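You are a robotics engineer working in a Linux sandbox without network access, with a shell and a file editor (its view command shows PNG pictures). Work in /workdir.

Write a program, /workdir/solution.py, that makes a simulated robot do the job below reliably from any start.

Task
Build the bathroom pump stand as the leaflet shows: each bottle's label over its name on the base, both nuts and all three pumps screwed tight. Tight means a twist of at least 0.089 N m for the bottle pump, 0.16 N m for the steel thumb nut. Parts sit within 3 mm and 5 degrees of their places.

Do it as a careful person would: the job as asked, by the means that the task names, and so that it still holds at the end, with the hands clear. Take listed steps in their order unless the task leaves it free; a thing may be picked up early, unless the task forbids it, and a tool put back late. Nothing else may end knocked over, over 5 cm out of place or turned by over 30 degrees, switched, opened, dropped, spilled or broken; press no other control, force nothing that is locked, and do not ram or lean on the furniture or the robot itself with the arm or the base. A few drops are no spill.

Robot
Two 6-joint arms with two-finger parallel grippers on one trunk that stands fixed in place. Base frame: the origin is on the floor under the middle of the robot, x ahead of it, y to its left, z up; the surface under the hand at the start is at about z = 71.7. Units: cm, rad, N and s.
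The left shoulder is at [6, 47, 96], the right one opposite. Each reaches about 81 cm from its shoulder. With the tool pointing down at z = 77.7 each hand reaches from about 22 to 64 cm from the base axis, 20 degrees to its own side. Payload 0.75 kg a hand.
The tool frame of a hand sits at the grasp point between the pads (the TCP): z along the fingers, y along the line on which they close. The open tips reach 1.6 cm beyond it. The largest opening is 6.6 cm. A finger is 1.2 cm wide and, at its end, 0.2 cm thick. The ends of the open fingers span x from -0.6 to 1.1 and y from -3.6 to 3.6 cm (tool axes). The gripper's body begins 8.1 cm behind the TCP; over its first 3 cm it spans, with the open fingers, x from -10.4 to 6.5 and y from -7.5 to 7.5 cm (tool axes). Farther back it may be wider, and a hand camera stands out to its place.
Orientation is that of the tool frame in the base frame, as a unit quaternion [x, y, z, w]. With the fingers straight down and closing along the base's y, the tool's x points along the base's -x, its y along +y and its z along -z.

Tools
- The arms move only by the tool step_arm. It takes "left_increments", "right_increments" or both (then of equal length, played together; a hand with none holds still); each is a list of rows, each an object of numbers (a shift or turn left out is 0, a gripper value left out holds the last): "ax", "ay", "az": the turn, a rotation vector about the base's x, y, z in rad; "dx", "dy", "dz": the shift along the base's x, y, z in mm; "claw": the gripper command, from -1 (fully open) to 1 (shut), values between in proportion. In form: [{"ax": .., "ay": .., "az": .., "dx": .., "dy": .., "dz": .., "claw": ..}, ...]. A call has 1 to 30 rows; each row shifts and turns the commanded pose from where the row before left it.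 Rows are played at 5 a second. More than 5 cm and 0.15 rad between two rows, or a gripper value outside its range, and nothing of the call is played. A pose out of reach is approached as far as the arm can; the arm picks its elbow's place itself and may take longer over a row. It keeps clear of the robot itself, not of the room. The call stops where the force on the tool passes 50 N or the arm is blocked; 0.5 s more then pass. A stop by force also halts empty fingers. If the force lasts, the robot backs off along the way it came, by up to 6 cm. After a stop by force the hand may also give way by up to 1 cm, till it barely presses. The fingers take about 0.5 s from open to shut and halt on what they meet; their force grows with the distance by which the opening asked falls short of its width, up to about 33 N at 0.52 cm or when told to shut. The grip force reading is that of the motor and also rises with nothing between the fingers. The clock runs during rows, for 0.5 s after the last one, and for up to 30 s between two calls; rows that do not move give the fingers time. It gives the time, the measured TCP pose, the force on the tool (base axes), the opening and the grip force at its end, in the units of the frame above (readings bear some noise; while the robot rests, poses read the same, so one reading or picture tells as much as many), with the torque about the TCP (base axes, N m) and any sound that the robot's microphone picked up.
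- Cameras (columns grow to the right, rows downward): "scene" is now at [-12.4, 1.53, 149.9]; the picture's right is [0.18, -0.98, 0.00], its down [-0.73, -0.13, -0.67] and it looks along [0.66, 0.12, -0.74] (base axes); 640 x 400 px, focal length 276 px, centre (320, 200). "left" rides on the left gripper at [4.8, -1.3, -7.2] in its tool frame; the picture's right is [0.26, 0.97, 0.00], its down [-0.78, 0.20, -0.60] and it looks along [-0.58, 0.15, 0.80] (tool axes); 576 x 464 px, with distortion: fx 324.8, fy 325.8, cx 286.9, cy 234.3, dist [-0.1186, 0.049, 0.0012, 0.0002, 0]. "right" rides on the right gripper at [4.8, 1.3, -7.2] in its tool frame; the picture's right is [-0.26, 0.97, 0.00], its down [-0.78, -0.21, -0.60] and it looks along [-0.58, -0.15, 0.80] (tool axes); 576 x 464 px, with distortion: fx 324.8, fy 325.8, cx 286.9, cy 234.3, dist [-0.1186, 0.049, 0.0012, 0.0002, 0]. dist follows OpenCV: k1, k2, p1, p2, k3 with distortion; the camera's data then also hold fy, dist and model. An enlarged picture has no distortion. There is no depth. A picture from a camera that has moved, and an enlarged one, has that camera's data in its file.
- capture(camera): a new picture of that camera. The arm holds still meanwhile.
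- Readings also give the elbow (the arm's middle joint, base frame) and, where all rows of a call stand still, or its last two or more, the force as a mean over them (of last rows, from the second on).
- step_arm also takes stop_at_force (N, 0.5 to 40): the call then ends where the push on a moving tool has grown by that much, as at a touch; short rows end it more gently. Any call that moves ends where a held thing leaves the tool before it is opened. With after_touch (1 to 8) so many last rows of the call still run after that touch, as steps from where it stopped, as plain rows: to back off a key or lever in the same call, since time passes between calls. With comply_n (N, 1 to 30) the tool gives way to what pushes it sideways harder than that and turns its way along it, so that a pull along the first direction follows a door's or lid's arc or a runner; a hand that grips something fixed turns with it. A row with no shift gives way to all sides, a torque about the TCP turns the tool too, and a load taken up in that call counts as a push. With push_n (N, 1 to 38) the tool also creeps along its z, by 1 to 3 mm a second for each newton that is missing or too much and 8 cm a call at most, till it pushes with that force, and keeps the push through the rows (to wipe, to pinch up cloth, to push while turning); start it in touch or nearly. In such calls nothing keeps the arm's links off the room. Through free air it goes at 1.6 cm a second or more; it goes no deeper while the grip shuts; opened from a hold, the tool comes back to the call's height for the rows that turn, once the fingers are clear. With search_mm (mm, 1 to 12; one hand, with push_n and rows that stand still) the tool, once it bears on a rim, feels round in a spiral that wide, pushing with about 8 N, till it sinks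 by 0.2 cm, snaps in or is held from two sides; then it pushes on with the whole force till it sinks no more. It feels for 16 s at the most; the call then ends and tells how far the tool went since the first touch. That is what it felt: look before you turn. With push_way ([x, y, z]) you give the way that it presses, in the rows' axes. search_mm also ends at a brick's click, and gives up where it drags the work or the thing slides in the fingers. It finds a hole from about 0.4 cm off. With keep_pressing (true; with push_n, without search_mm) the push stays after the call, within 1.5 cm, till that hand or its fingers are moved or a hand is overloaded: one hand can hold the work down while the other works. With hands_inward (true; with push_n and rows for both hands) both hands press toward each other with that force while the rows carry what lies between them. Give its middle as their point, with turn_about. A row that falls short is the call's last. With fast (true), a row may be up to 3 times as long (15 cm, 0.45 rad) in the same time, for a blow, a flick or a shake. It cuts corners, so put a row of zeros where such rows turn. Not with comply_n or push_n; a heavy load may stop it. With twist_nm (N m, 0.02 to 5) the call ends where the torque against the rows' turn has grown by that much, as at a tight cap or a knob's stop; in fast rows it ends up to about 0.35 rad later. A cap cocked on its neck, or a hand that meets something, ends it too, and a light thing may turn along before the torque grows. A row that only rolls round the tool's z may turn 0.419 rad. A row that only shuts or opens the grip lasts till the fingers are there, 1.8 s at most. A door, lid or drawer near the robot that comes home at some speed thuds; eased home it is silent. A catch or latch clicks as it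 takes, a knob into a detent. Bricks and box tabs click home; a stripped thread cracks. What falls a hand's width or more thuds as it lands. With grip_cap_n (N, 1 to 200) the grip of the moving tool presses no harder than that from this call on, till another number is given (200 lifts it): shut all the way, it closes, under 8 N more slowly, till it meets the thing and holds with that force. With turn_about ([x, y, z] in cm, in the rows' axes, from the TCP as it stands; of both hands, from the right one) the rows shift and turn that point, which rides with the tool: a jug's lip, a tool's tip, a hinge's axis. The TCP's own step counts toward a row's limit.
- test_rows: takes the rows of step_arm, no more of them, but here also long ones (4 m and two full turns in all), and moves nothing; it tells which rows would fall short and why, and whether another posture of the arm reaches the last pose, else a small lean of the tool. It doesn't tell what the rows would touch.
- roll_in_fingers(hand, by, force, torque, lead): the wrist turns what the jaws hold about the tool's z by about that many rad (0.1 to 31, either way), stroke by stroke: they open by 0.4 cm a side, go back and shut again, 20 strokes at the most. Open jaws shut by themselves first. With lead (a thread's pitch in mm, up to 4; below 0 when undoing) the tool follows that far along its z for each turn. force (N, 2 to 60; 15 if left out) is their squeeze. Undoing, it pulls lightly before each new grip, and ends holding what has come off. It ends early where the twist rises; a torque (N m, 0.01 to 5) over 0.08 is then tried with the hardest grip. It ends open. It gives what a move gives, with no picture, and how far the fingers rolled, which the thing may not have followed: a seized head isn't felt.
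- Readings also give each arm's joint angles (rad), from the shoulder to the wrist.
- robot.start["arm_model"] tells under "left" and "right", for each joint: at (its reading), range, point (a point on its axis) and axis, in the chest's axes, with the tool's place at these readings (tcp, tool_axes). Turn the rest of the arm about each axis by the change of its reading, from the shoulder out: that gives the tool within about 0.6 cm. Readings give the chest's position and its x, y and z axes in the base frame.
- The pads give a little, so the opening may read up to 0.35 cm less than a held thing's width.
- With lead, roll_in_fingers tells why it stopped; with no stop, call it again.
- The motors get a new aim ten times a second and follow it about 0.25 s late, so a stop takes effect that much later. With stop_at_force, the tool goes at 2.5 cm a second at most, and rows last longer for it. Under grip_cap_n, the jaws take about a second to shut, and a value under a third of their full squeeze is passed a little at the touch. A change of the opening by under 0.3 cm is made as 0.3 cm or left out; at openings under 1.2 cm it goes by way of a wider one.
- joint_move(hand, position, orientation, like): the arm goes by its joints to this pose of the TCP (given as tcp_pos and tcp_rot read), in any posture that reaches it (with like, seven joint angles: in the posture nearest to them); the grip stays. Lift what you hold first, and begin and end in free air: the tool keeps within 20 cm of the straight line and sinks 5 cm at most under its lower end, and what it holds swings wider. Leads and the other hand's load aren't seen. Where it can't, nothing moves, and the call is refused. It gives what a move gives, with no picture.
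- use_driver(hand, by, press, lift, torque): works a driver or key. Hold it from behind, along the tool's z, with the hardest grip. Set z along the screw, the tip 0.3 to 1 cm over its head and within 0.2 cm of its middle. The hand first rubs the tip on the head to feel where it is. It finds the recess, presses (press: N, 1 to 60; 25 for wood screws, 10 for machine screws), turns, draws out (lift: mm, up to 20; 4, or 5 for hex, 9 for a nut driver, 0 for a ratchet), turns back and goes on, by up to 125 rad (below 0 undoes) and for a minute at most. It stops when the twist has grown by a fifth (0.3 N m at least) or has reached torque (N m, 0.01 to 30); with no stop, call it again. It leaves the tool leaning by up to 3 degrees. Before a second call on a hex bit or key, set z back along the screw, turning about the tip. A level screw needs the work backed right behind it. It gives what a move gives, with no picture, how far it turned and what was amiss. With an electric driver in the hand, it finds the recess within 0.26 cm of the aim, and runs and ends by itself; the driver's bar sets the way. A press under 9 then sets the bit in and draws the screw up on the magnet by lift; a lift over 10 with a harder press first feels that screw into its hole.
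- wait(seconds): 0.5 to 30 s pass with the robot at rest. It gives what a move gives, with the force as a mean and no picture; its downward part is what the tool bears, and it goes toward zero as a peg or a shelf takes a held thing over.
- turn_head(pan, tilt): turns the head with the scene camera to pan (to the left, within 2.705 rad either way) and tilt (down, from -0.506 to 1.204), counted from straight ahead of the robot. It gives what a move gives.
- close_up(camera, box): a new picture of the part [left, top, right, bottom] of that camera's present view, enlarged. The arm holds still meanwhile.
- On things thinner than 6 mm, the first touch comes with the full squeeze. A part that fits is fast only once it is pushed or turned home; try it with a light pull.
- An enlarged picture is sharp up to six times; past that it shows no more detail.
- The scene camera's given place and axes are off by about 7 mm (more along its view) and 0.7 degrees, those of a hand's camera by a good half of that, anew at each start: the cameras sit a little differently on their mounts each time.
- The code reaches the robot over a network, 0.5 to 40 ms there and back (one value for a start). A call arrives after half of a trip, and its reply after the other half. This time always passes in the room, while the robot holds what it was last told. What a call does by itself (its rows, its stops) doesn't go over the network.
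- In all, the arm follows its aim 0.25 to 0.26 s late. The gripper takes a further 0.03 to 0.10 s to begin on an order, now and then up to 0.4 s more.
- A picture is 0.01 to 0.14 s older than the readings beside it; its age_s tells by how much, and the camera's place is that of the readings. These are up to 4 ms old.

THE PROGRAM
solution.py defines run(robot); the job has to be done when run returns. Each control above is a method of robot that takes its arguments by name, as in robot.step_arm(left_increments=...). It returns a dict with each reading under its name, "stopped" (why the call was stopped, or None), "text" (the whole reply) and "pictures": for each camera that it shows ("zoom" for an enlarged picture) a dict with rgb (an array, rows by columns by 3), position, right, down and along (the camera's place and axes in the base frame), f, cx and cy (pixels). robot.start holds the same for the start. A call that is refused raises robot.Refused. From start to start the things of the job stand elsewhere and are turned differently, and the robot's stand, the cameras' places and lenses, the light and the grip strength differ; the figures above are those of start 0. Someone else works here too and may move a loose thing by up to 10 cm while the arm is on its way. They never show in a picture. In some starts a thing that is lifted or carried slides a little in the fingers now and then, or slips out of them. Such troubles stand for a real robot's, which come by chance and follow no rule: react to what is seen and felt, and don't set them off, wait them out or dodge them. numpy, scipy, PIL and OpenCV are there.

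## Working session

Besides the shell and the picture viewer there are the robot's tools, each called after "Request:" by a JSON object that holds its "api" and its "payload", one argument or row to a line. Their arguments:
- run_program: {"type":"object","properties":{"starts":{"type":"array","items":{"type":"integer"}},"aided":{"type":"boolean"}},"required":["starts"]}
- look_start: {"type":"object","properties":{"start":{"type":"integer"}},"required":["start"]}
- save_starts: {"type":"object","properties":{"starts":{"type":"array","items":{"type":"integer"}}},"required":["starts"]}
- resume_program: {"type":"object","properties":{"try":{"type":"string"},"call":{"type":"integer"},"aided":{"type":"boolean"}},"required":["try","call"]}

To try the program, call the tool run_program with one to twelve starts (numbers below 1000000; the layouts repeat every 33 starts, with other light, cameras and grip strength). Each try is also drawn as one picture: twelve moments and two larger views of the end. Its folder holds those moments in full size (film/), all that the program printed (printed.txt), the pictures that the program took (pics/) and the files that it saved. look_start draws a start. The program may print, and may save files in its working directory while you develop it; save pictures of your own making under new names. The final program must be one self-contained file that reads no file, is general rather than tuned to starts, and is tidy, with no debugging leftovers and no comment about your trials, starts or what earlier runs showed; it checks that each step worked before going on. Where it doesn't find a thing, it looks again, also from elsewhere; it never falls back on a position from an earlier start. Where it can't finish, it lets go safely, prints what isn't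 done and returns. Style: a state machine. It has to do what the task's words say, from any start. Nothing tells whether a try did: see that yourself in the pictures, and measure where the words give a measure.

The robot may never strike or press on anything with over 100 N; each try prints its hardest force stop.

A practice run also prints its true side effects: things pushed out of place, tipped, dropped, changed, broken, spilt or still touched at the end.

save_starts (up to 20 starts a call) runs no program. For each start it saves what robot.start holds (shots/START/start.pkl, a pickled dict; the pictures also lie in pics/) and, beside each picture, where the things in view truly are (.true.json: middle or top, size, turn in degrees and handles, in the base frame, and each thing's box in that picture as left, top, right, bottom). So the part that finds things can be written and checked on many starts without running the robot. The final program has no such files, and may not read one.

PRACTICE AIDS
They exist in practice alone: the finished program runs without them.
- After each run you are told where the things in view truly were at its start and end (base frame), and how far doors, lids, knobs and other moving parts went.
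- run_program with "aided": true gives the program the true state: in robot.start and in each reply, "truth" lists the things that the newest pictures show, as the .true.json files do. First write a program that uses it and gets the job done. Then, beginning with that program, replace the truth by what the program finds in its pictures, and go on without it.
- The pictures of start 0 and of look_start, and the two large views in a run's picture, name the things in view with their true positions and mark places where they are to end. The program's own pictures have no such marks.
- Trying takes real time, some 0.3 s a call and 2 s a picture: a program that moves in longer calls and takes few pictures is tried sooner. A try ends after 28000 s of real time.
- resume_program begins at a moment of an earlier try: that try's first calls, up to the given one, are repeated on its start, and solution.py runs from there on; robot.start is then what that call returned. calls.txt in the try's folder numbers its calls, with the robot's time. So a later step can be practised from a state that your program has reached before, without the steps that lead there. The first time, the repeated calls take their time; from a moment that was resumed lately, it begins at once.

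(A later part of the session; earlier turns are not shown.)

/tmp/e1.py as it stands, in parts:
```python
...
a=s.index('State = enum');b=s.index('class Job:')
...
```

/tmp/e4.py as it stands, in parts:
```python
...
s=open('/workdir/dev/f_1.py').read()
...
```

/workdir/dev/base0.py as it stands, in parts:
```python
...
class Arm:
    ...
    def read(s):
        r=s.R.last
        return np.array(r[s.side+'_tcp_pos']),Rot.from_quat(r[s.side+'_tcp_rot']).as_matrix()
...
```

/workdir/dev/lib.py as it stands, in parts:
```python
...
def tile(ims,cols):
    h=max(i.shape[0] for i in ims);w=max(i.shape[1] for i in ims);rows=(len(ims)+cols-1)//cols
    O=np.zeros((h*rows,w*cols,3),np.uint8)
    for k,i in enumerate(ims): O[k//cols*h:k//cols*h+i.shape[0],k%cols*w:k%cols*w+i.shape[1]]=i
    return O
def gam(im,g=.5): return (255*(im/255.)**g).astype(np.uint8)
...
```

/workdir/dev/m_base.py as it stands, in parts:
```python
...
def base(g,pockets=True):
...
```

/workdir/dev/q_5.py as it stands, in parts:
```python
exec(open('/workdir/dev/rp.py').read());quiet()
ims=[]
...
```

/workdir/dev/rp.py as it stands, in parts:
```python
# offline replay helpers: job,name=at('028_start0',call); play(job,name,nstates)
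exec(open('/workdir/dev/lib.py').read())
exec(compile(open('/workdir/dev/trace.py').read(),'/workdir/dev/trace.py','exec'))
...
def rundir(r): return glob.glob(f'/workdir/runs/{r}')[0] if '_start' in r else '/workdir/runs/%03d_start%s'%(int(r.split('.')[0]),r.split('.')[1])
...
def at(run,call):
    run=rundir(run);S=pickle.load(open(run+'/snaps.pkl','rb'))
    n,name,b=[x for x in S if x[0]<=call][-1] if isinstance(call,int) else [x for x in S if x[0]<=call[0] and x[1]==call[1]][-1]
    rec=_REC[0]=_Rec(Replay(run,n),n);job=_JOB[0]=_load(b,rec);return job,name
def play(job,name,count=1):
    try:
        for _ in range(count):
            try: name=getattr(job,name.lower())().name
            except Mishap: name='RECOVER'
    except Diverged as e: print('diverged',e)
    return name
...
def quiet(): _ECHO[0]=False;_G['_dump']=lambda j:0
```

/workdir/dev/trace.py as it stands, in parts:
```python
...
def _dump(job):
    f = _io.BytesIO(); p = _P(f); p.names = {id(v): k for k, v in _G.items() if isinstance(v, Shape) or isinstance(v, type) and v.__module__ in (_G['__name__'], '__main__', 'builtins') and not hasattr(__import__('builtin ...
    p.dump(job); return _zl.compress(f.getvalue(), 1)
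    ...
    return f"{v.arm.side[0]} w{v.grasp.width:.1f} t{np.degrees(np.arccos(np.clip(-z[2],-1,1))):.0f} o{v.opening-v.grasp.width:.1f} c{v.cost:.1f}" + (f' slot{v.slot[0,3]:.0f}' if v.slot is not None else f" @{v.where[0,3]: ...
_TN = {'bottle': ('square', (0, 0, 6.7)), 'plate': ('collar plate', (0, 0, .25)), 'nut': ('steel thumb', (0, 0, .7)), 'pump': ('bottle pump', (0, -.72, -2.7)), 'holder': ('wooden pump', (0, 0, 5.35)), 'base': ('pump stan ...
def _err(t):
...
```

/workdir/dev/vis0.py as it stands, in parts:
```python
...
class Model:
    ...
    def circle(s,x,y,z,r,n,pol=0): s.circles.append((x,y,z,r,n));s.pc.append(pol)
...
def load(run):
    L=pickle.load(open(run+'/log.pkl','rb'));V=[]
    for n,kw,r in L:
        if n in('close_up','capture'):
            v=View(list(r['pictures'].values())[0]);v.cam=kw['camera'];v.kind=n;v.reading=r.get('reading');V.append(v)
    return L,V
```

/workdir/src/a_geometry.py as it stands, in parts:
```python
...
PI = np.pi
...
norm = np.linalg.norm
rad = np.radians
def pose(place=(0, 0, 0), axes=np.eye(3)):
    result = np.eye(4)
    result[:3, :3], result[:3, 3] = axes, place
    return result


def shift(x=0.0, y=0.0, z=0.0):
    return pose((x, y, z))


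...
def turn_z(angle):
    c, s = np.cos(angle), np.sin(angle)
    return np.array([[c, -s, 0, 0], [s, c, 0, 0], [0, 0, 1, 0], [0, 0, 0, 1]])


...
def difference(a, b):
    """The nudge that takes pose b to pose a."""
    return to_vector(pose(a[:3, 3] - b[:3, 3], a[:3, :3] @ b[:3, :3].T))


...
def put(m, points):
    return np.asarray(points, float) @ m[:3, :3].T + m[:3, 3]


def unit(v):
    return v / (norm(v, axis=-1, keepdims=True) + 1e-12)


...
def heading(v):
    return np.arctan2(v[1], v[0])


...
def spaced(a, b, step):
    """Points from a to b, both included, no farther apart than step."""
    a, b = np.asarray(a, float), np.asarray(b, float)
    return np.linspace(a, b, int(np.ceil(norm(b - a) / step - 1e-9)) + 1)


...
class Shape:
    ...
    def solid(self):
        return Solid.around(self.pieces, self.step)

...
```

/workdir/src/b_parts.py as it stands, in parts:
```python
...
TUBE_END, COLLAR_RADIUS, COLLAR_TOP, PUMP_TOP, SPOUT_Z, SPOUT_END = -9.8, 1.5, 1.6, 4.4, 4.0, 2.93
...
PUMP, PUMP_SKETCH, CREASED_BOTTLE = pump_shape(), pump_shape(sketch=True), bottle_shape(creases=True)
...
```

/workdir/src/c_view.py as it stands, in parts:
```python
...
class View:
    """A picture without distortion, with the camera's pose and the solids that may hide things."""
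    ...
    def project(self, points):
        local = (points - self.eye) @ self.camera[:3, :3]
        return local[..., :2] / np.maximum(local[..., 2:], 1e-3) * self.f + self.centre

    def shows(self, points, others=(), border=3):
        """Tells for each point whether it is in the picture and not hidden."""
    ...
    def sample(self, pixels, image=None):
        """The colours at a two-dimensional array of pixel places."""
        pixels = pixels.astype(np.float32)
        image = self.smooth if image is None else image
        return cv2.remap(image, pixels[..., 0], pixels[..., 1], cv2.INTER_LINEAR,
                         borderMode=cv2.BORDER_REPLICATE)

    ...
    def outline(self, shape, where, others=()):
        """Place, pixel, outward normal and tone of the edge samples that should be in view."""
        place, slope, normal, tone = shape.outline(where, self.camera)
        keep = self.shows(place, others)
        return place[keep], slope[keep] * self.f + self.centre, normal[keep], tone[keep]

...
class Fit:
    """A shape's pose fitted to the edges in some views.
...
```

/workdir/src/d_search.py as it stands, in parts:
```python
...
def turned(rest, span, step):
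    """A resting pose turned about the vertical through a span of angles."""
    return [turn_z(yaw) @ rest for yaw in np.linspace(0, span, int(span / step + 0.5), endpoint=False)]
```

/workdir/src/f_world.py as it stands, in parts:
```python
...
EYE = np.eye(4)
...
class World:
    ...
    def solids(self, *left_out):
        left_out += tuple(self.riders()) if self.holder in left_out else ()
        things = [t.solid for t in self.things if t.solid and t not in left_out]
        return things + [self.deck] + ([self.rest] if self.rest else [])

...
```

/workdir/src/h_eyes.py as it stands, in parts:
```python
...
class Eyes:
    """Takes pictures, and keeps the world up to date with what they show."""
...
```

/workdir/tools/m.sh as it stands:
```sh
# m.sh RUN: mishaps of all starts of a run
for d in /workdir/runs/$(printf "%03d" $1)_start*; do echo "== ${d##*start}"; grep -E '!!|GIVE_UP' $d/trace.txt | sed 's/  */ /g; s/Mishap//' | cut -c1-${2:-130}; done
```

```bash
cd /workdir && sh tools/m.sh 32 | head -70; cat dev/lib.py | head -60
```

```text
== 0
 643 748 !! CARRY pump1 ('the arm finds no free way') @ _travel<travel<carry
 651 748 !! CARRY pump1 ('the arm finds no free way') @ _travel<travel<carry
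 659 748 !! CARRY pump1 ('the arm finds no free way') @ _travel<travel<carry
 795 976 !! TURN pump0 ('the pump has left its thread') @ turn
 806 987 !! EXAMINE pump0 ("the pump isn't where it was thought") @ examine
 848 1056 !! SEAT pump1 ('the hand is held back') @ take_stock<follow<pass_through<seat
 857 1063 !! CARRY pump1 ('the hand is held back') @ take_stock<follow<glide<_travel<travel<carry
 857 1063 !! RECOVER pump1 TypeError("can't multiply sequence by non-int of type 'numpy.bool'") @ way_out<escape<get_clear<recover
 857 1063 !! CRASH Traceback (most recent call last):
== 10
== 12
 626 641 !! TURN pump0 ('the pump has left its thread') @ turn
 648 674 !! GRASP pump0 ("the pump isn't where it was") @ grasp
1021 1070 !! TURN pump1 ('stopped in row 1 (left hand): the held thing left the tool; the commanded pose is now the measured one')
== 19
 873 883 GIVE_UP pump1
== 3
 653 704 !! TURN pump1 ('the pump has left its thread') @ turn
 684 740 !! SEAT pump2 ('the hand is held back') @ take_stock<follow<pass_through<seat
 698 744 !! SEAT pump2 ('the hand is held back') @ take_stock<follow<pass_through<seat
 707 763 !! CARRY pump2 ('stopped in row 15 (right hand): the force on the tool passed its limit at 56 N (the readings are from af
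 732 796 !! SEAT pump2 ("the stand isn't where it was") @ see_stand<seat
 745 801 !! SEAT pump2 ("the stand isn't where it was") @ see_stand<seat
 770 844 !! EXAMINE pump1 ("the pump isn't where it was thought") @ examine
 785 864 !! EXAMINE pump1 ("the pump isn't where it was thought") @ examine
 823 921 !! SEAT pump2 ('the hand is held back') @ take_stock<follow<pass_through<seat
 833 926 !! CARRY pump2 ('the hand is held back') @ take_stock<follow<glide<_travel<travel<carry
 847 946 !! EXAMINE pump2 TypeError("'NoneType' object is not subscriptable") @ inv<on_stand<_locate<examine<examine
 847 946 !! CRASH Traceback (most recent call last):
== 5
 261 287 !! EXAMINE nut1 ("the nut isn't where it was thought") @ examine
 970 1004 GIVE_UP -
 990 1035 !! FINISH holder TypeError("can't multiply sequence by non-int of type 'numpy.bool'") @ finish
 990 1035 !! CRASH Traceback (most recent call last):
import glob,pickle,sys,os,time,json
for _f in sorted(glob.glob('/workdir/src/*.py')): exec(compile(open(_f).read(),_f,'exec'))
np.set_printoptions(precision=3,suppress=True,linewidth=220)
def draw(v,shape,M,im=None,s=1,col=(255,0,255),others=()):
    if im is None: im=cv2.resize(v.rgb[...,::-1].astype(np.uint8),None,fx=s,fy=s,interpolation=cv2.INTER_CUBIC)
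    P,u,n,t=v.outline(shape,M,others)
    for a,b in zip(u,n):
        t=np.array([b[1],-b[0]])*1.5
        cv2.line(im,tuple(np.round(((a-t+.5)*s-.5)*16).astype(int)),tuple(np.round(((a+t+.5)*s-.5)*16).astype(int)),col,1,cv2.LINE_AA,4)
    return im
def dots(v,P,im=None,s=1,col=(255,0,255)):
    if im is None: im=cv2.resize(v.rgb[...,::-1].astype(np.uint8),None,fx=s,fy=s,interpolation=cv2.INTER_CUBIC)
    for a in v.project(P):
        if abs(a).max()<5000: cv2.circle(im,tuple(np.round(((a+.5)*s-.5)*16).astype(int)),12,col,-1,cv2.LINE_AA,4)
    return im
def tile(ims,cols):
    h=max(i.shape[0] for i in ims);w=max(i.shape[1] for i in ims);rows=(len(ims)+cols-1)//cols
    O=np.zeros((h*rows,w*cols,3),np.uint8)
    for k,i in enumerate(ims): O[k//cols*h:k//cols*h+i.shape[0],k%cols*w:k%cols*w+i.shape[1]]=i
    return O
def gam(im,g=.5): return (255*(im/255.)**g).astype(np.uint8)
def truth_pose(t):
    return pose(t['centre'])@turn_z(rad(t['yaw']))
def hitmap(v,shape,M,others=(),s=2,pad=25):
    P,u,n,t=v.outline(shape,M,others);sc=v.f/np.median((P-v.eye)@v.camera[:3,2]);tol=max(1,.06*sc)
    o,st=v.find_edges(u,n,t,int(2*tol+.5));ok=(abs(o)<tol)&(st>.3)
    lo=np.maximum(u.min(0)-pad,0).astype(int);hi=(u.max(0)+pad).astype(int)
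    im=gam(cv2.resize(np.clip(v.rgb[lo[1]:hi[1],lo[0]:hi[0],::-1],0,255).astype(np.uint8),None,fx=s,fy=s,interpolation=cv2.INTER_CUBIC),.7)
    for a,k in zip(u-lo,ok): cv2.circle(im,tuple(np.round(((a+.5)*s-.5)*16).astype(int)),20,(0,255,0) if k else (0,0,255),-1,cv2.LINE_AA,4)
    return im
```

```bash
cd /workdir && cat > dev/s_1.py <<'EOF'
# collect mounted pump sights
exec(open('/workdir/dev/rp.py').read());quiet()
DATA=[]
old=Eyes._fit_mounted
def fm(s,thing,guess,views):
    if thing in s.world.pumps:
        L=[x for x in _REC[0].truth if x['name'].startswith('bottle pump')]
        c=put(guess,(0,-.72,-2.7)); x=min(L,key=lambda x:norm(c-x['centre'])) if L else None
        B=[x for x in _REC[0].truth if x['name'].startswith('pump stand base')]
        vs=[]
        for v in views:
            u=v.project(PUMP.solid.at(guess).points[PUMP.solid.points[:,2]>-1]);sc=v.f/norm(v.eye-guess[:3,3])
            lo=np.clip(u.min(0)-4.5*sc,0,v.size-2).astype(int);hi=np.clip(u.max(0)+4.5*sc,lo+2,v.size).astype(int)
            vs.append((dict(rgb=v.rgb[lo[1]:hi[1],lo[0]:hi[0]].copy(),f=v.f,cx=v.centre[0]+.5-lo[0],cy=v.centre[1]+.5-lo[1]),v.camera,[(a.points,) for a in []],v.screens))
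        DATA.append(dict(run=RUN,n=_REC[0].n,guess=guess,views=vs,others=s.world.solids(thing),truth=x,base=s.world.base.pose,tbase=B[0] if B else None))
    return old(s,thing,guess,views)
Eyes._fit_mounted=fm
for RUN in sys.argv[2:]:
    S=pickle.load(open(rundir(RUN)+'/snaps.pkl','rb'))
    T=[l.split() for l in open(rundir(RUN)+'/trace.txt')]
    for l in T:
        if len(l)==4 and l[2] in('RELEASE','GRIP','TURN') and l[3].startswith('pump'):
            job,name=at(RUN,(int(l[0]),l[2]))
            try: play(job,name)
            except Exception as e: print(e)
    print(RUN,len(DATA))
pickle.dump(DATA,open(sys.argv[1],'wb'))
print(DATA[0]['truth'],DATA[0]['tbase'])
EOF
export OMP_NUM_THREADS=1; (time python3 dev/s_1.py /tmp/mp_a.pkl 32.0 32.3 32.10 | tail -5) & (python3 dev/s_1.py /tmp/mp_b.pkl 32.12 32.19 32.5 | tail -5); wait; ls -la /tmp/mp_*
```

```text
32.0 5
32.3 8
32.10 43
{'name': 'bottle pump', 'centre': [29.7, 7.9, 82.7], 'size': [3.0, 4.4, 14.2], 'yaw': 165.0, 'tilt': 0, 'foot_top_z': [75.6, 89.8]} {'name': 'pump stand base', 'centre': [29.5, 7.2, 78.6], 'size': [25.6, 6.8, 13.8], 'yaw': -83.0, 'tilt': 0, 'foot_top_z': [71.7, 85.5]}
32.12 44
32.19 87
32.5 127
{'name': 'bottle pump', 'centre': [37.2, 5.9, 82.7], 'size': [3.0, 4.4, 14.2], 'yaw': 170.0, 'tilt': 0, 'foot_top_z': [75.6, 89.8]} {'name': 'pump stand base', 'centre': [37.1, 5.3, 78.6], 'size': [25.6, 6.8, 13.8], 'yaw': -98.0, 'tilt': 0, 'foot_top_z': [71.7, 85.5]}
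-rw-r--r-- 1 agent agent 27539779 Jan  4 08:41 /tmp/mp_a.pkl
-rw-r--r-- 1 agent agent 79145689 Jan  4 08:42 /tmp/mp_b.pkl
real	0m31.715s
user	0m28.175s
sys	0m3.165s
```

```bash
cd /workdir && cat > dev/s_2.py <<'EOF'
exec(open('/workdir/dev/lib.py').read())
D=pickle.load(open('/tmp/mp_a.pkl','rb'))+pickle.load(open('/tmp/mp_b.pkl','rb'))
for d in D:
    d['V']=[View(p,c,s) for p,c,_,s in d['views']]
    t=d['truth'];d['T']=pose(t['centre'])@turn_z(rad(t['yaw']))@shift(0,.72,2.7)
def crop(v,M,marks=(),px=30,W=260,g=.55):
    c=v.project(put(M,(0,0,3.3)));sc=v.f/norm(v.eye-put(M,(0,0,3)));s=px/sc
    A=np.array([[s,0,W/2-s*c[0]],[0,s,W/2-s*c[1]]]);im=gam(cv2.warpAffine(np.clip(v.rgb[...,::-1],0,255).astype(np.uint8),A,(W,W),flags=cv2.INTER_CUBIC),g)
    for P,col in marks:
        for a in v.project(P): cv2.circle(im,tuple(np.round((A@np.r_[a,1])*16).astype(int)),10,col,-1,cv2.LINE_AA,4)
    return im
def wrap(a): return (a+PI)%(2*PI)-PI
if __name__=='__main__' and len(sys.argv)>1 and sys.argv[1]=='list':
    for k,d in enumerate(D):
        g,T=d['guess'],d['T'];print(k,d['run'],d['n'],'dz %.2f'%(g[2,3]-T[2,3]),'h %.2f'%(d['truth']['foot_top_z'][1]-4.4-d['tbase']['foot_top_z'][0]),'dyaw %.0f'%np.degrees(wrap(heading(g[:3,0])-heading(T[:3,0]))),'rel %.0f'%np.degrees(wrap(rad(d['truth']['yaw']-d['tbase']['yaw']))),'t',d['truth']['tilt'],end=' | ' if k%2==0 else '\n')
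EOF
python3 dev/s_2.py list | head -90
```

```text
0 32.0 763 dz -0.20 h 13.70 dyaw 2 rel -112 t 0 | 1 32.0 776 dz -0.28 h 13.70 dyaw 27 rel -112 t 0
2 32.0 779 dz -0.16 h 13.70 dyaw -30 rel -112 t 0 | 3 32.0 782 dz -0.22 h 13.70 dyaw -0 rel -112 t 0
4 32.0 795 dz -0.77 h 14.50 dyaw 0 rel -50 t 8 | 5 32.3 624 dz -0.06 h 13.80 dyaw 4 rel -95 t 0
6 32.3 637 dz -0.14 h 13.80 dyaw -0 rel -95 t 0 | 7 32.3 653 dz -0.60 h 14.50 dyaw 0 rel -50 t 7
8 32.10 609 dz -0.15 h 13.80 dyaw 0 rel 1 t 0 | 9 32.10 621 dz -0.12 h 13.80 dyaw 0 rel 1 t 0
10 32.10 633 dz -0.15 h 13.60 dyaw 0 rel 167 t 0 | 11 32.10 636 dz -0.18 h 13.60 dyaw 0 rel 167 t 0
12 32.10 650 dz -0.19 h 13.40 dyaw 0 rel -17 t 0 | 13 32.10 653 dz -0.20 h 13.40 dyaw -0 rel -17 t 0
14 32.10 656 dz -0.14 h 13.40 dyaw -156 rel -17 t 0 | 15 32.10 659 dz -0.14 h 13.40 dyaw 1 rel -17 t 0
16 32.10 662 dz -0.16 h 13.40 dyaw -155 rel -17 t 0 | 17 32.10 665 dz -0.13 h 13.40 dyaw 1 rel -17 t 0
18 32.10 668 dz -0.13 h 13.40 dyaw -155 rel -17 t 0 | 19 32.10 671 dz -0.04 h 13.40 dyaw 3 rel -17 t 0
20 32.10 682 dz -0.16 h 13.20 dyaw 1 rel 159 t 0 | 21 32.10 685 dz -0.17 h 13.20 dyaw 0 rel 159 t 0
22 32.10 706 dz -0.13 h 13.00 dyaw -3 rel -1 t 0 | 23 32.10 760 dz -0.15 h 13.80 dyaw -0 rel 127 t 0
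24 32.10 772 dz -0.13 h 13.80 dyaw -2 rel 127 t 0 | 25 32.10 786 dz -0.22 h 13.60 dyaw 1 rel 156 t 0
26 32.10 789 dz -0.17 h 13.60 dyaw 0 rel 156 t 0 | 27 32.10 803 dz -0.19 h 13.40 dyaw -1 rel -22 t 0
28 32.10 806 dz -0.23 h 13.40 dyaw -11 rel -22 t 0 | 29 32.10 809 dz -0.29 h 13.40 dyaw 0 rel -22 t 0
30 32.10 822 dz -0.21 h 13.20 dyaw 1 rel 155 t 0 | 31 32.10 825 dz -0.23 h 13.20 dyaw 0 rel 155 t 0
32 32.10 854 dz -0.11 h 13.00 dyaw -2 rel -6 t 0 | 33 32.10 932 dz -0.10 h 13.80 dyaw -1 rel -164 t 0
34 32.10 944 dz -0.06 h 13.80 dyaw -1 rel -164 t 0 | 35 32.10 947 dz -0.09 h 13.80 dyaw 19 rel -164 t 0
36 32.10 961 dz -0.18 h 13.80 dyaw 26 rel -58 t 0 | 37 32.10 964 dz -0.15 h 13.80 dyaw -10 rel -58 t 0
38 32.10 980 dz -0.20 h 13.40 dyaw -9 rel -19 t 0 | 39 32.10 983 dz -0.10 h 13.40 dyaw -136 rel -19 t 0
40 32.10 997 dz -0.08 h 13.20 dyaw -141 rel 111 t 0 | 41 32.10 1000 dz -0.17 h 13.20 dyaw -0 rel 111 t 0
42 32.10 1027 dz -0.14 h 13.00 dyaw -8 rel -60 t 0 | 43 32.12 597 dz 0.02 h 13.70 dyaw -2 rel -92 t 0
44 32.12 610 dz 0.05 h 13.70 dyaw -18 rel -92 t 0 | 45 32.12 613 dz -0.01 h 13.70 dyaw -1 rel -92 t 0
46 32.12 626 dz -0.51 h 14.40 dyaw -0 rel -30 t 6 | 47 32.12 705 dz 0.08 h 13.70 dyaw 5 rel -53 t 0
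48 32.12 709 dz 0.07 h 13.70 dyaw -3 rel -53 t 0 | 49 32.12 726 dz -0.02 h 13.50 dyaw 1 rel 151 t 0
50 32.12 729 dz -0.09 h 13.50 dyaw -14 rel 151 t 0 | 51 32.12 732 dz -0.12 h 13.50 dyaw 1 rel 151 t 0
52 32.12 748 dz -0.11 h 13.30 dyaw 1 rel -32 t 0 | 53 32.12 751 dz -0.11 h 13.30 dyaw 2 rel -32 t 0
54 32.12 763 dz -0.12 h 13.10 dyaw -2 rel 151 t 0 | 55 32.12 766 dz 0.01 h 13.10 dyaw -15 rel 151 t 0
56 32.12 769 dz -0.11 h 13.10 dyaw 1 rel 151 t 0 | 57 32.12 795 dz 0.02 h 12.90 dyaw -32 rel 1 t 0
58 32.12 798 dz -0.11 h 12.90 dyaw 1 rel 1 t 0 | 59 32.12 817 dz 0.03 h 12.90 dyaw -64 rel 1 t 0
60 32.12 882 dz 0.01 h 13.70 dyaw 0 rel 25 t 0 | 61 32.12 894 dz 0.11 h 13.70 dyaw -15 rel 25 t 0
62 32.12 897 dz 0.38 h 13.70 dyaw 1 rel 25 t 0 | 63 32.12 916 dz -0.18 h 13.60 dyaw -3 rel 82 t 0
64 32.12 920 dz 0.30 h 13.60 dyaw 1 rel 82 t 0 | 65 32.12 940 dz 0.00 h 13.30 dyaw -2 rel 145 t 0
66 32.12 943 dz 0.15 h 13.30 dyaw -1 rel 145 t 0 | 67 32.12 972 dz 0.17 h 13.10 dyaw -1 rel -32 t 0
68 32.12 975 dz 0.11 h 13.10 dyaw 2 rel -32 t 0 | 69 32.12 1004 dz 0.17 h 12.90 dyaw -14 rel 158 t 0
70 32.12 1007 dz -0.09 h 12.90 dyaw -9 rel 158 t 0 | 71 32.12 1010 dz 0.12 h 12.90 dyaw -156 rel 158 t 0
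72 32.12 1035 dz 0.34 h 12.90 dyaw -149 rel 159 t 0 | 73 32.12 1038 dz 0.28 h 12.90 dyaw 19 rel 159 t 0
74 32.12 1062 dz 0.09 h 12.90 dyaw -58 rel 158 t 0 | 75 32.12 1104 dz 0.02 h 13.70 dyaw 3 rel -98 t 0
76 32.12 1117 dz 0.01 h 13.70 dyaw -43 rel -98 t 0 | 77 32.12 1120 dz 0.03 h 13.70 dyaw -2 rel -98 t 0
78 32.12 1134 dz 0.00 h 13.70 dyaw 0 rel -25 t 0 | 79 32.12 1137 dz -0.03 h 13.70 dyaw 1 rel -25 t 0
80 32.12 1149 dz -0.02 h 13.50 dyaw 0 rel 157 t 0 | 81 32.12 1152 dz -0.08 h 13.50 dyaw 0 rel 157 t 0
82 32.12 1164 dz -0.06 h 13.30 dyaw 1 rel -26 t 0 | 83 32.12 1167 dz -0.10 h 13.30 dyaw 1 rel -26 t 0
84 32.12 1178 dz 0.09 h 13.10 dyaw -1 rel 157 t 0 | 85 32.12 1181 dz -0.08 h 13.10 dyaw -0 rel 157 t 0
86 32.12 1208 dz 0.04 h 12.90 dyaw -4 rel 0 t 0 | 87 32.19 612 dz -0.08 h 13.70 dyaw 1 rel 122 t 0
88 32.19 624 dz -0.11 h 13.70 dyaw -0 rel 122 t 0 | 89 32.19 637 dz -0.38 h 13.70 dyaw -2 rel 168 t 0
90 32.19 640 dz -0.20 h 13.70 dyaw 0 rel 168 t 0 | 91 32.19 651 dz -0.24 h 13.50 dyaw 0 rel -15 t 0
92 32.19 654 dz -0.18 h 13.50 dyaw -0 rel -15 t 0 | 93 32.19 665 dz -0.23 h 13.30 dyaw -1 rel 167 t 0
94 32.19 668 dz -0.21 h 13.30 dyaw -98 rel 167 t 0 | 95 32.19 671 dz -0.18 h 13.30 dyaw -130 rel 167 t 0
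96 32.19 696 dz -0.18 h 13.00 dyaw -142 rel -48 t 0 | 97 32.19 699 dz -0.11 h 13.00 dyaw 0 rel -48 t 0
98 32.19 721 dz -0.09 h 12.90 dyaw -7 rel 167 t 0 | 99 32.19 774 dz -0.16 h 13.70 dyaw -89 rel 13 t 0
100 32.19 786 dz -0.10 h 13.70 dyaw -12 rel 13 t 0 | 101 32.19 789 dz -0.14 h 13.70 dyaw 21 rel 13 t 0
102 32.19 792 dz -0.25 h 13.70 dyaw -2 rel 13 t 0 | 103 32.19 795 dz -0.12 h 13.70 dyaw 19 rel 13 t 0
104 32.19 798 dz -0.25 h 13.70 dyaw -2 rel 13 t 0 | 105 32.19 801 dz -0.14 h 13.70 dyaw 18 rel 13 t 0
106 32.19 804 dz -0.29 h 13.70 dyaw -2 rel 13 t 0 | 107 32.19 807 dz -0.31 h 13.70 dyaw 20 rel 13 t 0
108 32.19 810 dz -0.37 h 13.70 dyaw -2 rel 13 t 0 | 109 32.19 813 dz -0.30 h 13.70 dyaw 18 rel 13 t 0
110 32.19 816 dz -0.31 h 13.70 dyaw -2 rel 13 t 0 | 111 32.19 819 dz -0.34 h 13.70 dyaw 18 rel 13 t 0
112 32.19 822 dz -0.35 h 13.70 dyaw -2 rel 13 t 0 | 113 32.19 825 dz -0.37 h 13.70 dyaw 18 rel 13 t 0
114 32.19 828 dz -0.31 h 13.70 dyaw -2 rel 13 t 0 | 115 32.19 831 dz -0.13 h 13.70 dyaw 19 rel 13 t 0
116 32.19 834 dz -0.24 h 13.70 dyaw -2 rel 13 t 0 | 117 32.19 837 dz 0.01 h 13.70 dyaw 22 rel 13 t 0
118 32.19 840 dz -0.18 h 13.70 dyaw -2 rel 13 t 0 | 119 32.19 843 dz 0.05 h 13.70 dyaw 22 rel 13 t 0
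120 32.19 846 dz -0.25 h 13.70 dyaw -2 rel 13 t 0 | 121 32.19 849 dz 0.01 h 13.70 dyaw 20 rel 13 t 0
122 32.19 852 dz -0.23 h 13.70 dyaw -2 rel 13 t 0 | 123 32.19 855 dz 0.01 h 13.70 dyaw 21 rel 13 t 0
124 32.19 858 dz -0.15 h 13.70 dyaw -2 rel 13 t 0 | 125 32.19 861 dz 0.07 h 13.70 dyaw 23 rel 13 t 0
126 32.19 864 dz -0.12 h 13.70 dyaw -2 rel 13 t 0 | 127 32.19 867 dz 0.04 h 13.70 dyaw 20 rel 13 t 0
128 32.19 870 dz -0.19 h 13.70 dyaw -2 rel 13 t 0 | 129 32.19 873 dz -0.08 h 13.70 dyaw 21 rel 13 t 0
130 32.5 646 dz -0.09 h 13.70 dyaw -89 rel -142 t 0 | 131 32.5 658 dz -0.07 h 13.70 dyaw 3 rel -142 t 0
132 32.5 672 dz -0.19 h 13.70 dyaw 0 rel -108 t 0 | 133 32.5 677 dz -0.06 h 13.70 dyaw 2 rel -108 t 0
134 32.5 690 dz -0.11 h 13.40 dyaw -0 rel -56 t 0 | 135 32.5 693 dz -0.09 h 13.40 dyaw 1 rel -56 t 0
136 32.5 696 dz -0.14 h 13.40 dyaw 40 rel -56 t 0 | 137 32.5 699 dz 0.09 h 13.40 dyaw -0 rel -56 t 0
138 32.5 702 dz -0.14 h 13.40 dyaw 36 rel -56 t 0 | 139 32.5 705 dz 0.08 h 13.40 dyaw -0 rel -56 t 0
140 32.5 708 dz -0.15 h 13.40 dyaw 34 rel -56 t 0 | 141 32.5 711 dz 0.13 h 13.40 dyaw -1 rel -56 t 0
142 32.5 714 dz -0.15 h 13.40 dyaw 36 rel -56 t 0 | 143 32.5 717 dz 0.09 h 13.40 dyaw -0 rel -56 t 0
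144 32.5 720 dz -0.13 h 13.40 dyaw 35 rel -56 t 0 | 145 32.5 723 dz 0.14 h 13.40 dyaw -0 rel -56 t 0
146 32.5 726 dz -0.10 h 13.40 dyaw 40 rel -56 t 0 | 147 32.5 729 dz 0.07 h 13.40 dyaw -0 rel -56 t 0
148 32.5 732 dz -0.14 h 13.40 dyaw 35 rel -56 t 0 | 149 32.5 735 dz 0.13 h 13.40 dyaw -0 rel -56 t 0
150 32.5 747 dz -0.04 h 13.20 dyaw -1 rel 127 t 0 | 151 32.5 750 dz -0.16 h 13.20 dyaw -18 rel 127 t 0
152 32.5 753 dz -0.08 h 13.20 dyaw -147 rel 127 t 0 | 153 32.5 756 dz 0.02 h 13.20 dyaw -136 rel 127 t 0
154 32.5 787 dz 0.02 h 12.90 dyaw -142 rel -96 t 0 | 155 32.5 790 dz -0.05 h 12.90 dyaw 2 rel -96 t 0
156 32.5 804 dz -0.06 h 12.90 dyaw -5 rel -109 t 0 | 157 32.5 844 dz -0.03 h 13.70 dyaw 0 rel 56 t 0
158 32.5 856 dz -0.06 h 13.70 dyaw -72 rel 56 t 0 | 159 32.5 859 dz -0.03 h 13.70 dyaw -118 rel 56 t 0
160 32.5 862 dz -0.07 h 13.70 dyaw -10 rel 56 t 0 | 161 32.5 875 dz -0.06 h 13.60 dyaw 2 rel -105 t 0
162 32.5 878 dz -0.10 h 13.60 dyaw 2 rel -105 t 0 | 163 32.5 892 dz 0.02 h 13.40 dyaw -1 rel 67 t 0
164 32.5 895 dz -0.10 h 13.40 dyaw -1 rel 67 t 0 | 165 32.5 908 dz -0.03 h 13.20 dyaw 1 rel -111 t 0
166 32.5 911 dz -0.10 h 13.20 dyaw 1 rel -111 t 0 | 167 32.5 932 dz 0.03 h 13.00 dyaw -1 rel 67 t 0
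168 32.5 935 dz -0.10 h 13.00 dyaw -1 rel 67 t 0 | 169 32.5 958 dz 0.05 h 12.90 dyaw -21 rel 0 t 0
```

```bash
cd /workdir && cat > dev/s_3.py <<'EOF'
exec(open('/workdir/dev/s_2.py').read())
ims=[]
for k in map(int,sys.argv[1:]):
    d=D[k]
    for v in d['V']:
        im=crop(v,d['guess'],px=28,W=230,g=.6);cv2.putText(im,str(k),(3,14),0,.5,(0,255,255));ims.append(im)
cv2.imwrite('v/a.png',tile(ims,6))
EOF
python3 dev/s_3.py 0 4 13 38 46 58 70 93 100 135 151 158
```

```text
(no output)
```

View /workdir/v/a.png

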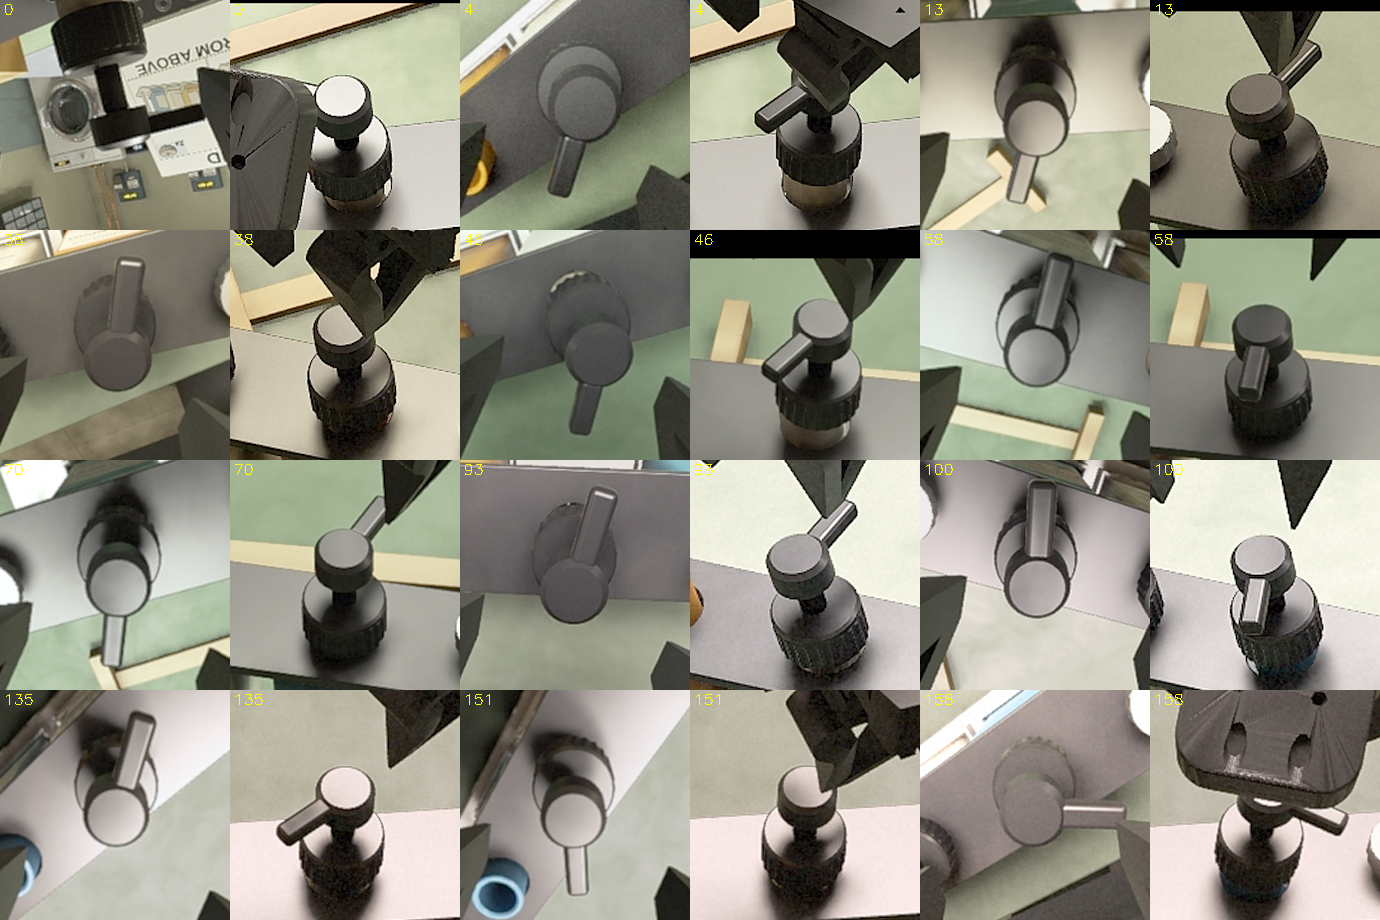

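```bash
cd /workdir && sed -n '/^class Shape/,$p' src/a_geometry.py
```

```text
class Shape:
    """A thing's form: convex pieces, and samples of the edges that it shows in pictures.

    A sample's tone is 1 where the thing is brighter than what lies beyond the edge, -1 where
    it is darker, and 0 where it may be either. dark holds places that always look dark.
    """

    def __init__(self, step=0.6):
        self.pieces, self.rows, self.step, self.dark = [], [], step, np.zeros((0, 3))

    @classmethod
    def joined(cls, members):
        """One shape out of several, each given with its pose."""
        result = cls(1.5)
        for shape, where in members:
            place, along, outward, rest = np.split(shape.table, (3, 6, 9), axis=1)
            result.pieces += [put(where, piece) for piece in shape.pieces]
            result.rows += list(np.c_[put(where, place), along @ where[:3, :3].T, outward @ where[:3, :3].T, rest])
        return result

    def box(self, low, high):
        self.pieces.append(box_corners(low, high))

    def cylinder(self, x, y, low, high, radius, count=12):
        self.pieces.append(np.vstack([disc_corners(x, y, z, radius, count) for z in (low, high)]))

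    def line(self, a, b, outward, count, tone=0, radius=0.0):
        a, b = np.array(a, float), np.array(b, float)
        for t in 0.05 + 0.9 * (np.arange(count) + 0.5) / count:
            self.rows.append(np.r_[a + t * (b - a), unit(b - a), outward, radius, tone])

    def frame(self, x, y, z, half_x, half_y, count_x, count_y, tone=0):
        for s in (-1, 1):
            edge_x, edge_y = x + s * half_x, y + s * half_y
            self.line((x - half_x, edge_y, z), (x + half_x, edge_y, z), (0, s, 0), count_x, tone)
            self.line((edge_x, y - half_y, z), (edge_x, y + half_y, z), (s, 0, 0), count_y, tone)

    def ring(self, x, y, z, radius, count, tone=0):
        for u, v, _ in disc_corners(0, 0, 0, 1, count):
            self.rows.append(np.r_[x + radius * u, y + radius * v, z, -v, u, 0, u, v, 0, 0, tone])

    def rod(self, a, b, radius, count, tone=0):
        """The two outlines of a round rod, which depend on where it is seen from."""
        for s in (-1, 1):
            self.line(a, b, (0, 0, 0), count, tone, s * radius)

    def solid(self):
        return Solid.around(self.pieces, self.step)

    def table(self):
        return np.array(self.rows)

    def edges(self, eye):
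        """Place, direction, outward direction and tone of the samples that face this eye."""
        place, along, outward, radius, tone = np.split(self.table, (3, 6, 9, 10), axis=1)
        sight = eye - place
        sight -= along * (sight * along).sum(1, keepdims=True)
        sine = np.clip(radius / (norm(sight, axis=1, keepdims=True) + 1e-9), -1, 1)
        side = np.cross(along, unit(sight))
        place = place + radius * (unit(sight) * sine + side * np.sqrt(1 - sine ** 2))
        shown = ~self.solid.hides(place, eye)
        return place[shown], along[shown], (outward + side * np.sign(radius))[shown], tone[shown, 0]

    def outline(self, where, camera):
        """Place, slope of the sight line, outward normal and tone of the samples facing a camera."""
        place, along, outward, tone = self.edges(put(inv(where), camera[:3, 3]))
        seen = inv(camera) @ where
        local, along, outward = put(seen, place), along @ seen[:3, :3].T, outward @ seen[:3, :3].T
        slope = local[:, :2] / np.maximum(local[:, 2:], 1e-3)
        tangent = along[:, :2] - slope * along[:, 2:]
        normal = unit(tangent[:, ::-1] * (1, -1))
        lean = ((outward[:, :2] - slope * outward[:, 2:]) * normal).sum(1, keepdims=True)
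        keep = norm(tangent, axis=1) > 0.2
        return put(where, place[keep]), slope[keep], np.where(lean < 0, -normal, normal)[keep], tone[keep]
```

```bash
cd /workdir && cat > dev/s_4.py <<'EOF'
exec(open('/workdir/dev/s_2.py').read())
ims=[]
for a in sys.argv[1:]:
    k,j=map(int,a.split('.'));d=D[k];v=d['V'][j]
    g=pose(d['guess'][:3,3],d['T'][:3,:3])
    f=Fit(PUMP,g,[v],(.2,.2,.2,.01,.01,.02),.4,d['others']);print(a,f.quality,f.count,difference(f.pose,g))
    ims.append(crop(v,f.pose@shift(0,-.5,-.6),[(v.outline(PUMP,f.pose,d['others'])[0],(255,0,255))],px=72,W=460,g=.6))
cv2.imwrite('v/a.png',tile(ims,3))
EOF
python3 dev/s_4.py 46.1 135.1 93.1 93.0 70.0 158.0
```

```text
46.1 0.32941176470588235 85 [ 0.117 -0.334  0.037  0.003 -0.002  0.01 ]
135.1 0.6024096385542169 83 [-0.058  0.012  0.001 -0.003 -0.     0.001]
93.1 0.8023255813953488 86 [-0.054  0.019 -0.013 -0.003 -0.003  0.004]
93.0 0.7215189873417721 79 [-0.017  0.037  0.222 -0.001 -0.003 -0.007]
70.0 0.813953488372093 86 [ 0.002  0.113  0.115 -0.002  0.001  0.013]
158.0 0.6962025316455697 79 [ 0.093  0.038  0.113 -0.001 -0.002 -0.014]
```

View /workdir/v/a.png

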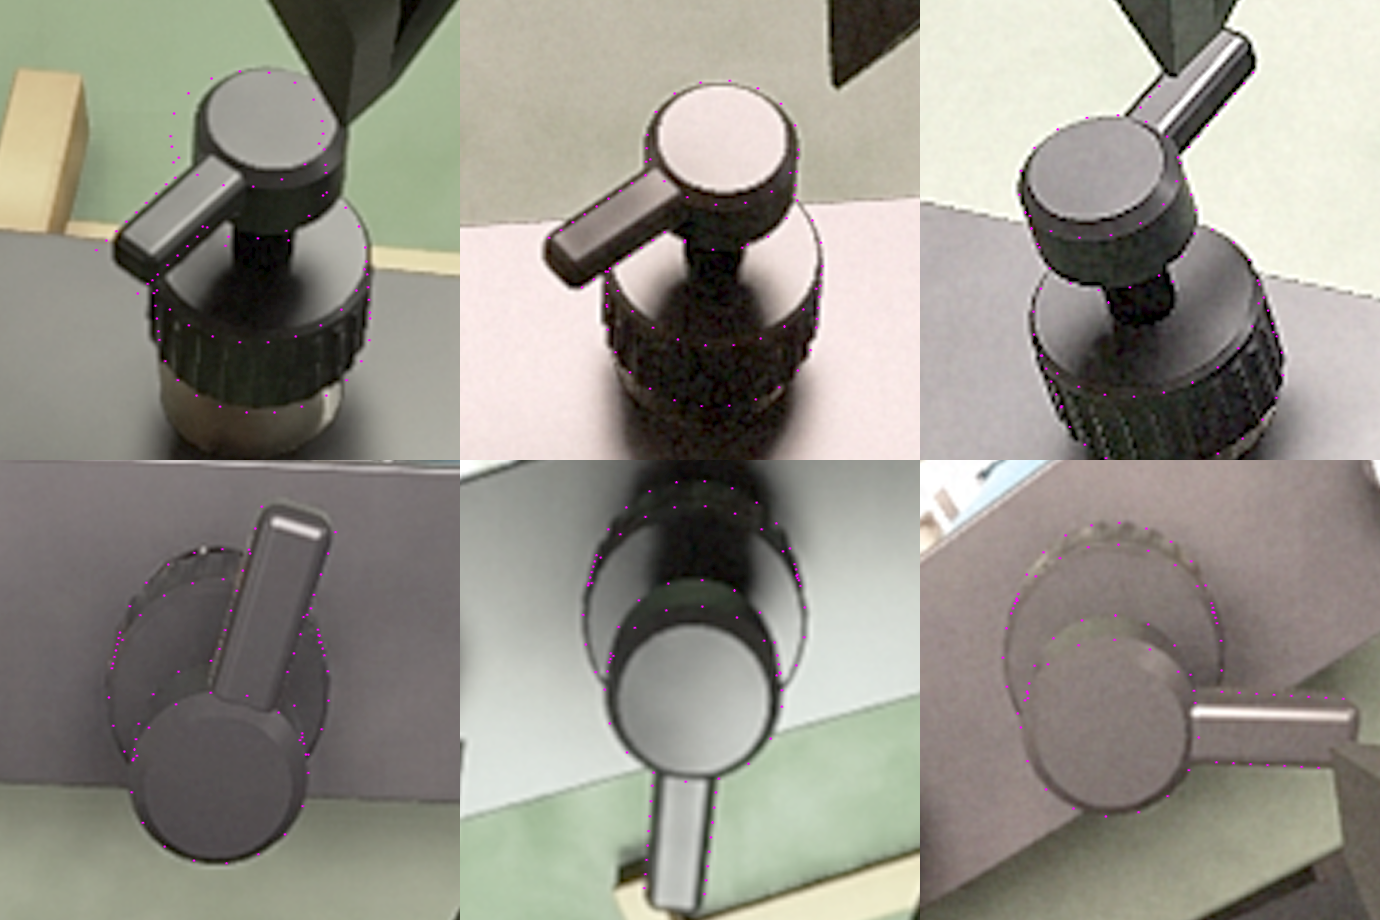

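```bash
cd /workdir && cat > dev/s_5.py <<'EOF'
exec(open('/workdir/dev/s_2.py').read())
def spout_evidence(where, view, others):
    axis = put(where, spaced((0, -1.2, SPOUT_Z), (0, -2.7, SPOUT_Z), 0.1))
    toward = unit(view.eye - axis)
    across = np.cross(where[:3, 1], toward)
    body=[PUMP_SKETCH.solid.at(where)]
    total=0
    for side in (-1, 1):
        out = side * unit(across)
        shown = view.shows(axis + 0.4 * out, others + body)
        if shown.sum() > 2:
            strip = np.log(view.sample(view.project(axis[shown, None] + np.arange(0.2, 0.57, 0.04)[:, None] * out[shown, None])) + 20)
            rise = strip[:, 2:] - strip[:, :-2]
            step = (norm(rise.mean(0), axis=1) / (norm(rise.std(0), axis=1).mean() + A)).max()
            total += np.clip(np.log(step / B), -C, C2) * shown.mean() * norm(across[0])
    return total
A,B,C,C2=.03,1.5,1.5,.8
def run_all(pre,sel):
    R=[]
    for k in sel:
        d=D[k];g=pre[k];Ts=turned(EYE,2*PI,.06)
        e=np.array([[spout_evidence(g@t,v,d['others']) for v in d['V']] for t in Ts])
        er=np.degrees(np.array([wrap(heading((g@t)[:3,0])-heading(d['T'][:3,0])) for t in Ts]));s=e.sum(1)
        near=abs(er)<7;R.append((k,er[s.argmax()],s[near].max(),s[abs(er)>12].max(),*e[near].max(0),*e[abs(er)>12].max(0)))
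    return np.array(R)
if __name__=='__main__':
    sel=[k for k in range(len(D)) if not(101<k<130 or 136<k<150)]
    t=time.time()
    pre={k:Fit(PUMP_SKETCH,D[k]['guess'],D[k]['V'],(0.1,0.1,0.4,0.02,0.02,0.001),.6,D[k]['others']).pose for k in sel}
    R=run_all(pre,sel);print(time.time()-t,len(R));print(np.percentile(R[:,2],[0,5,25,50]),np.percentile(R[:,3],[50,75,95,100]));print(R[(abs(R[:,1])>6)|(R[:,2]-R[:,3]<.4)].round(2))
EOF
OMP_NUM_THREADS=1 python3 dev/s_5.py
```

```text
31.393738269805908 129
[-0.27   0.917  2.     2.511] [-0.49  -0.024  1.048  1.767]
[[  0.     2.35   1.6    1.58   1.6    0.     1.58   0.71]
 [  1.   -31.04   0.     0.42   0.     0.     0.42   0.09]
 [  5.     7.9    3.13   1.45   1.56   1.6    1.6    0.56]
 [ 23.     6.43   1.57  -0.03   0.68   0.9   -0.03   0.  ]
 [ 43.    -9.14   1.47   1.45   1.47   0.     1.45   0.  ]
 [ 75.   -37.76   0.36   0.48   0.36   0.     0.48   0.15]
 [130.    31.03   1.43   1.6    1.43   0.     1.6    0.  ]]
```

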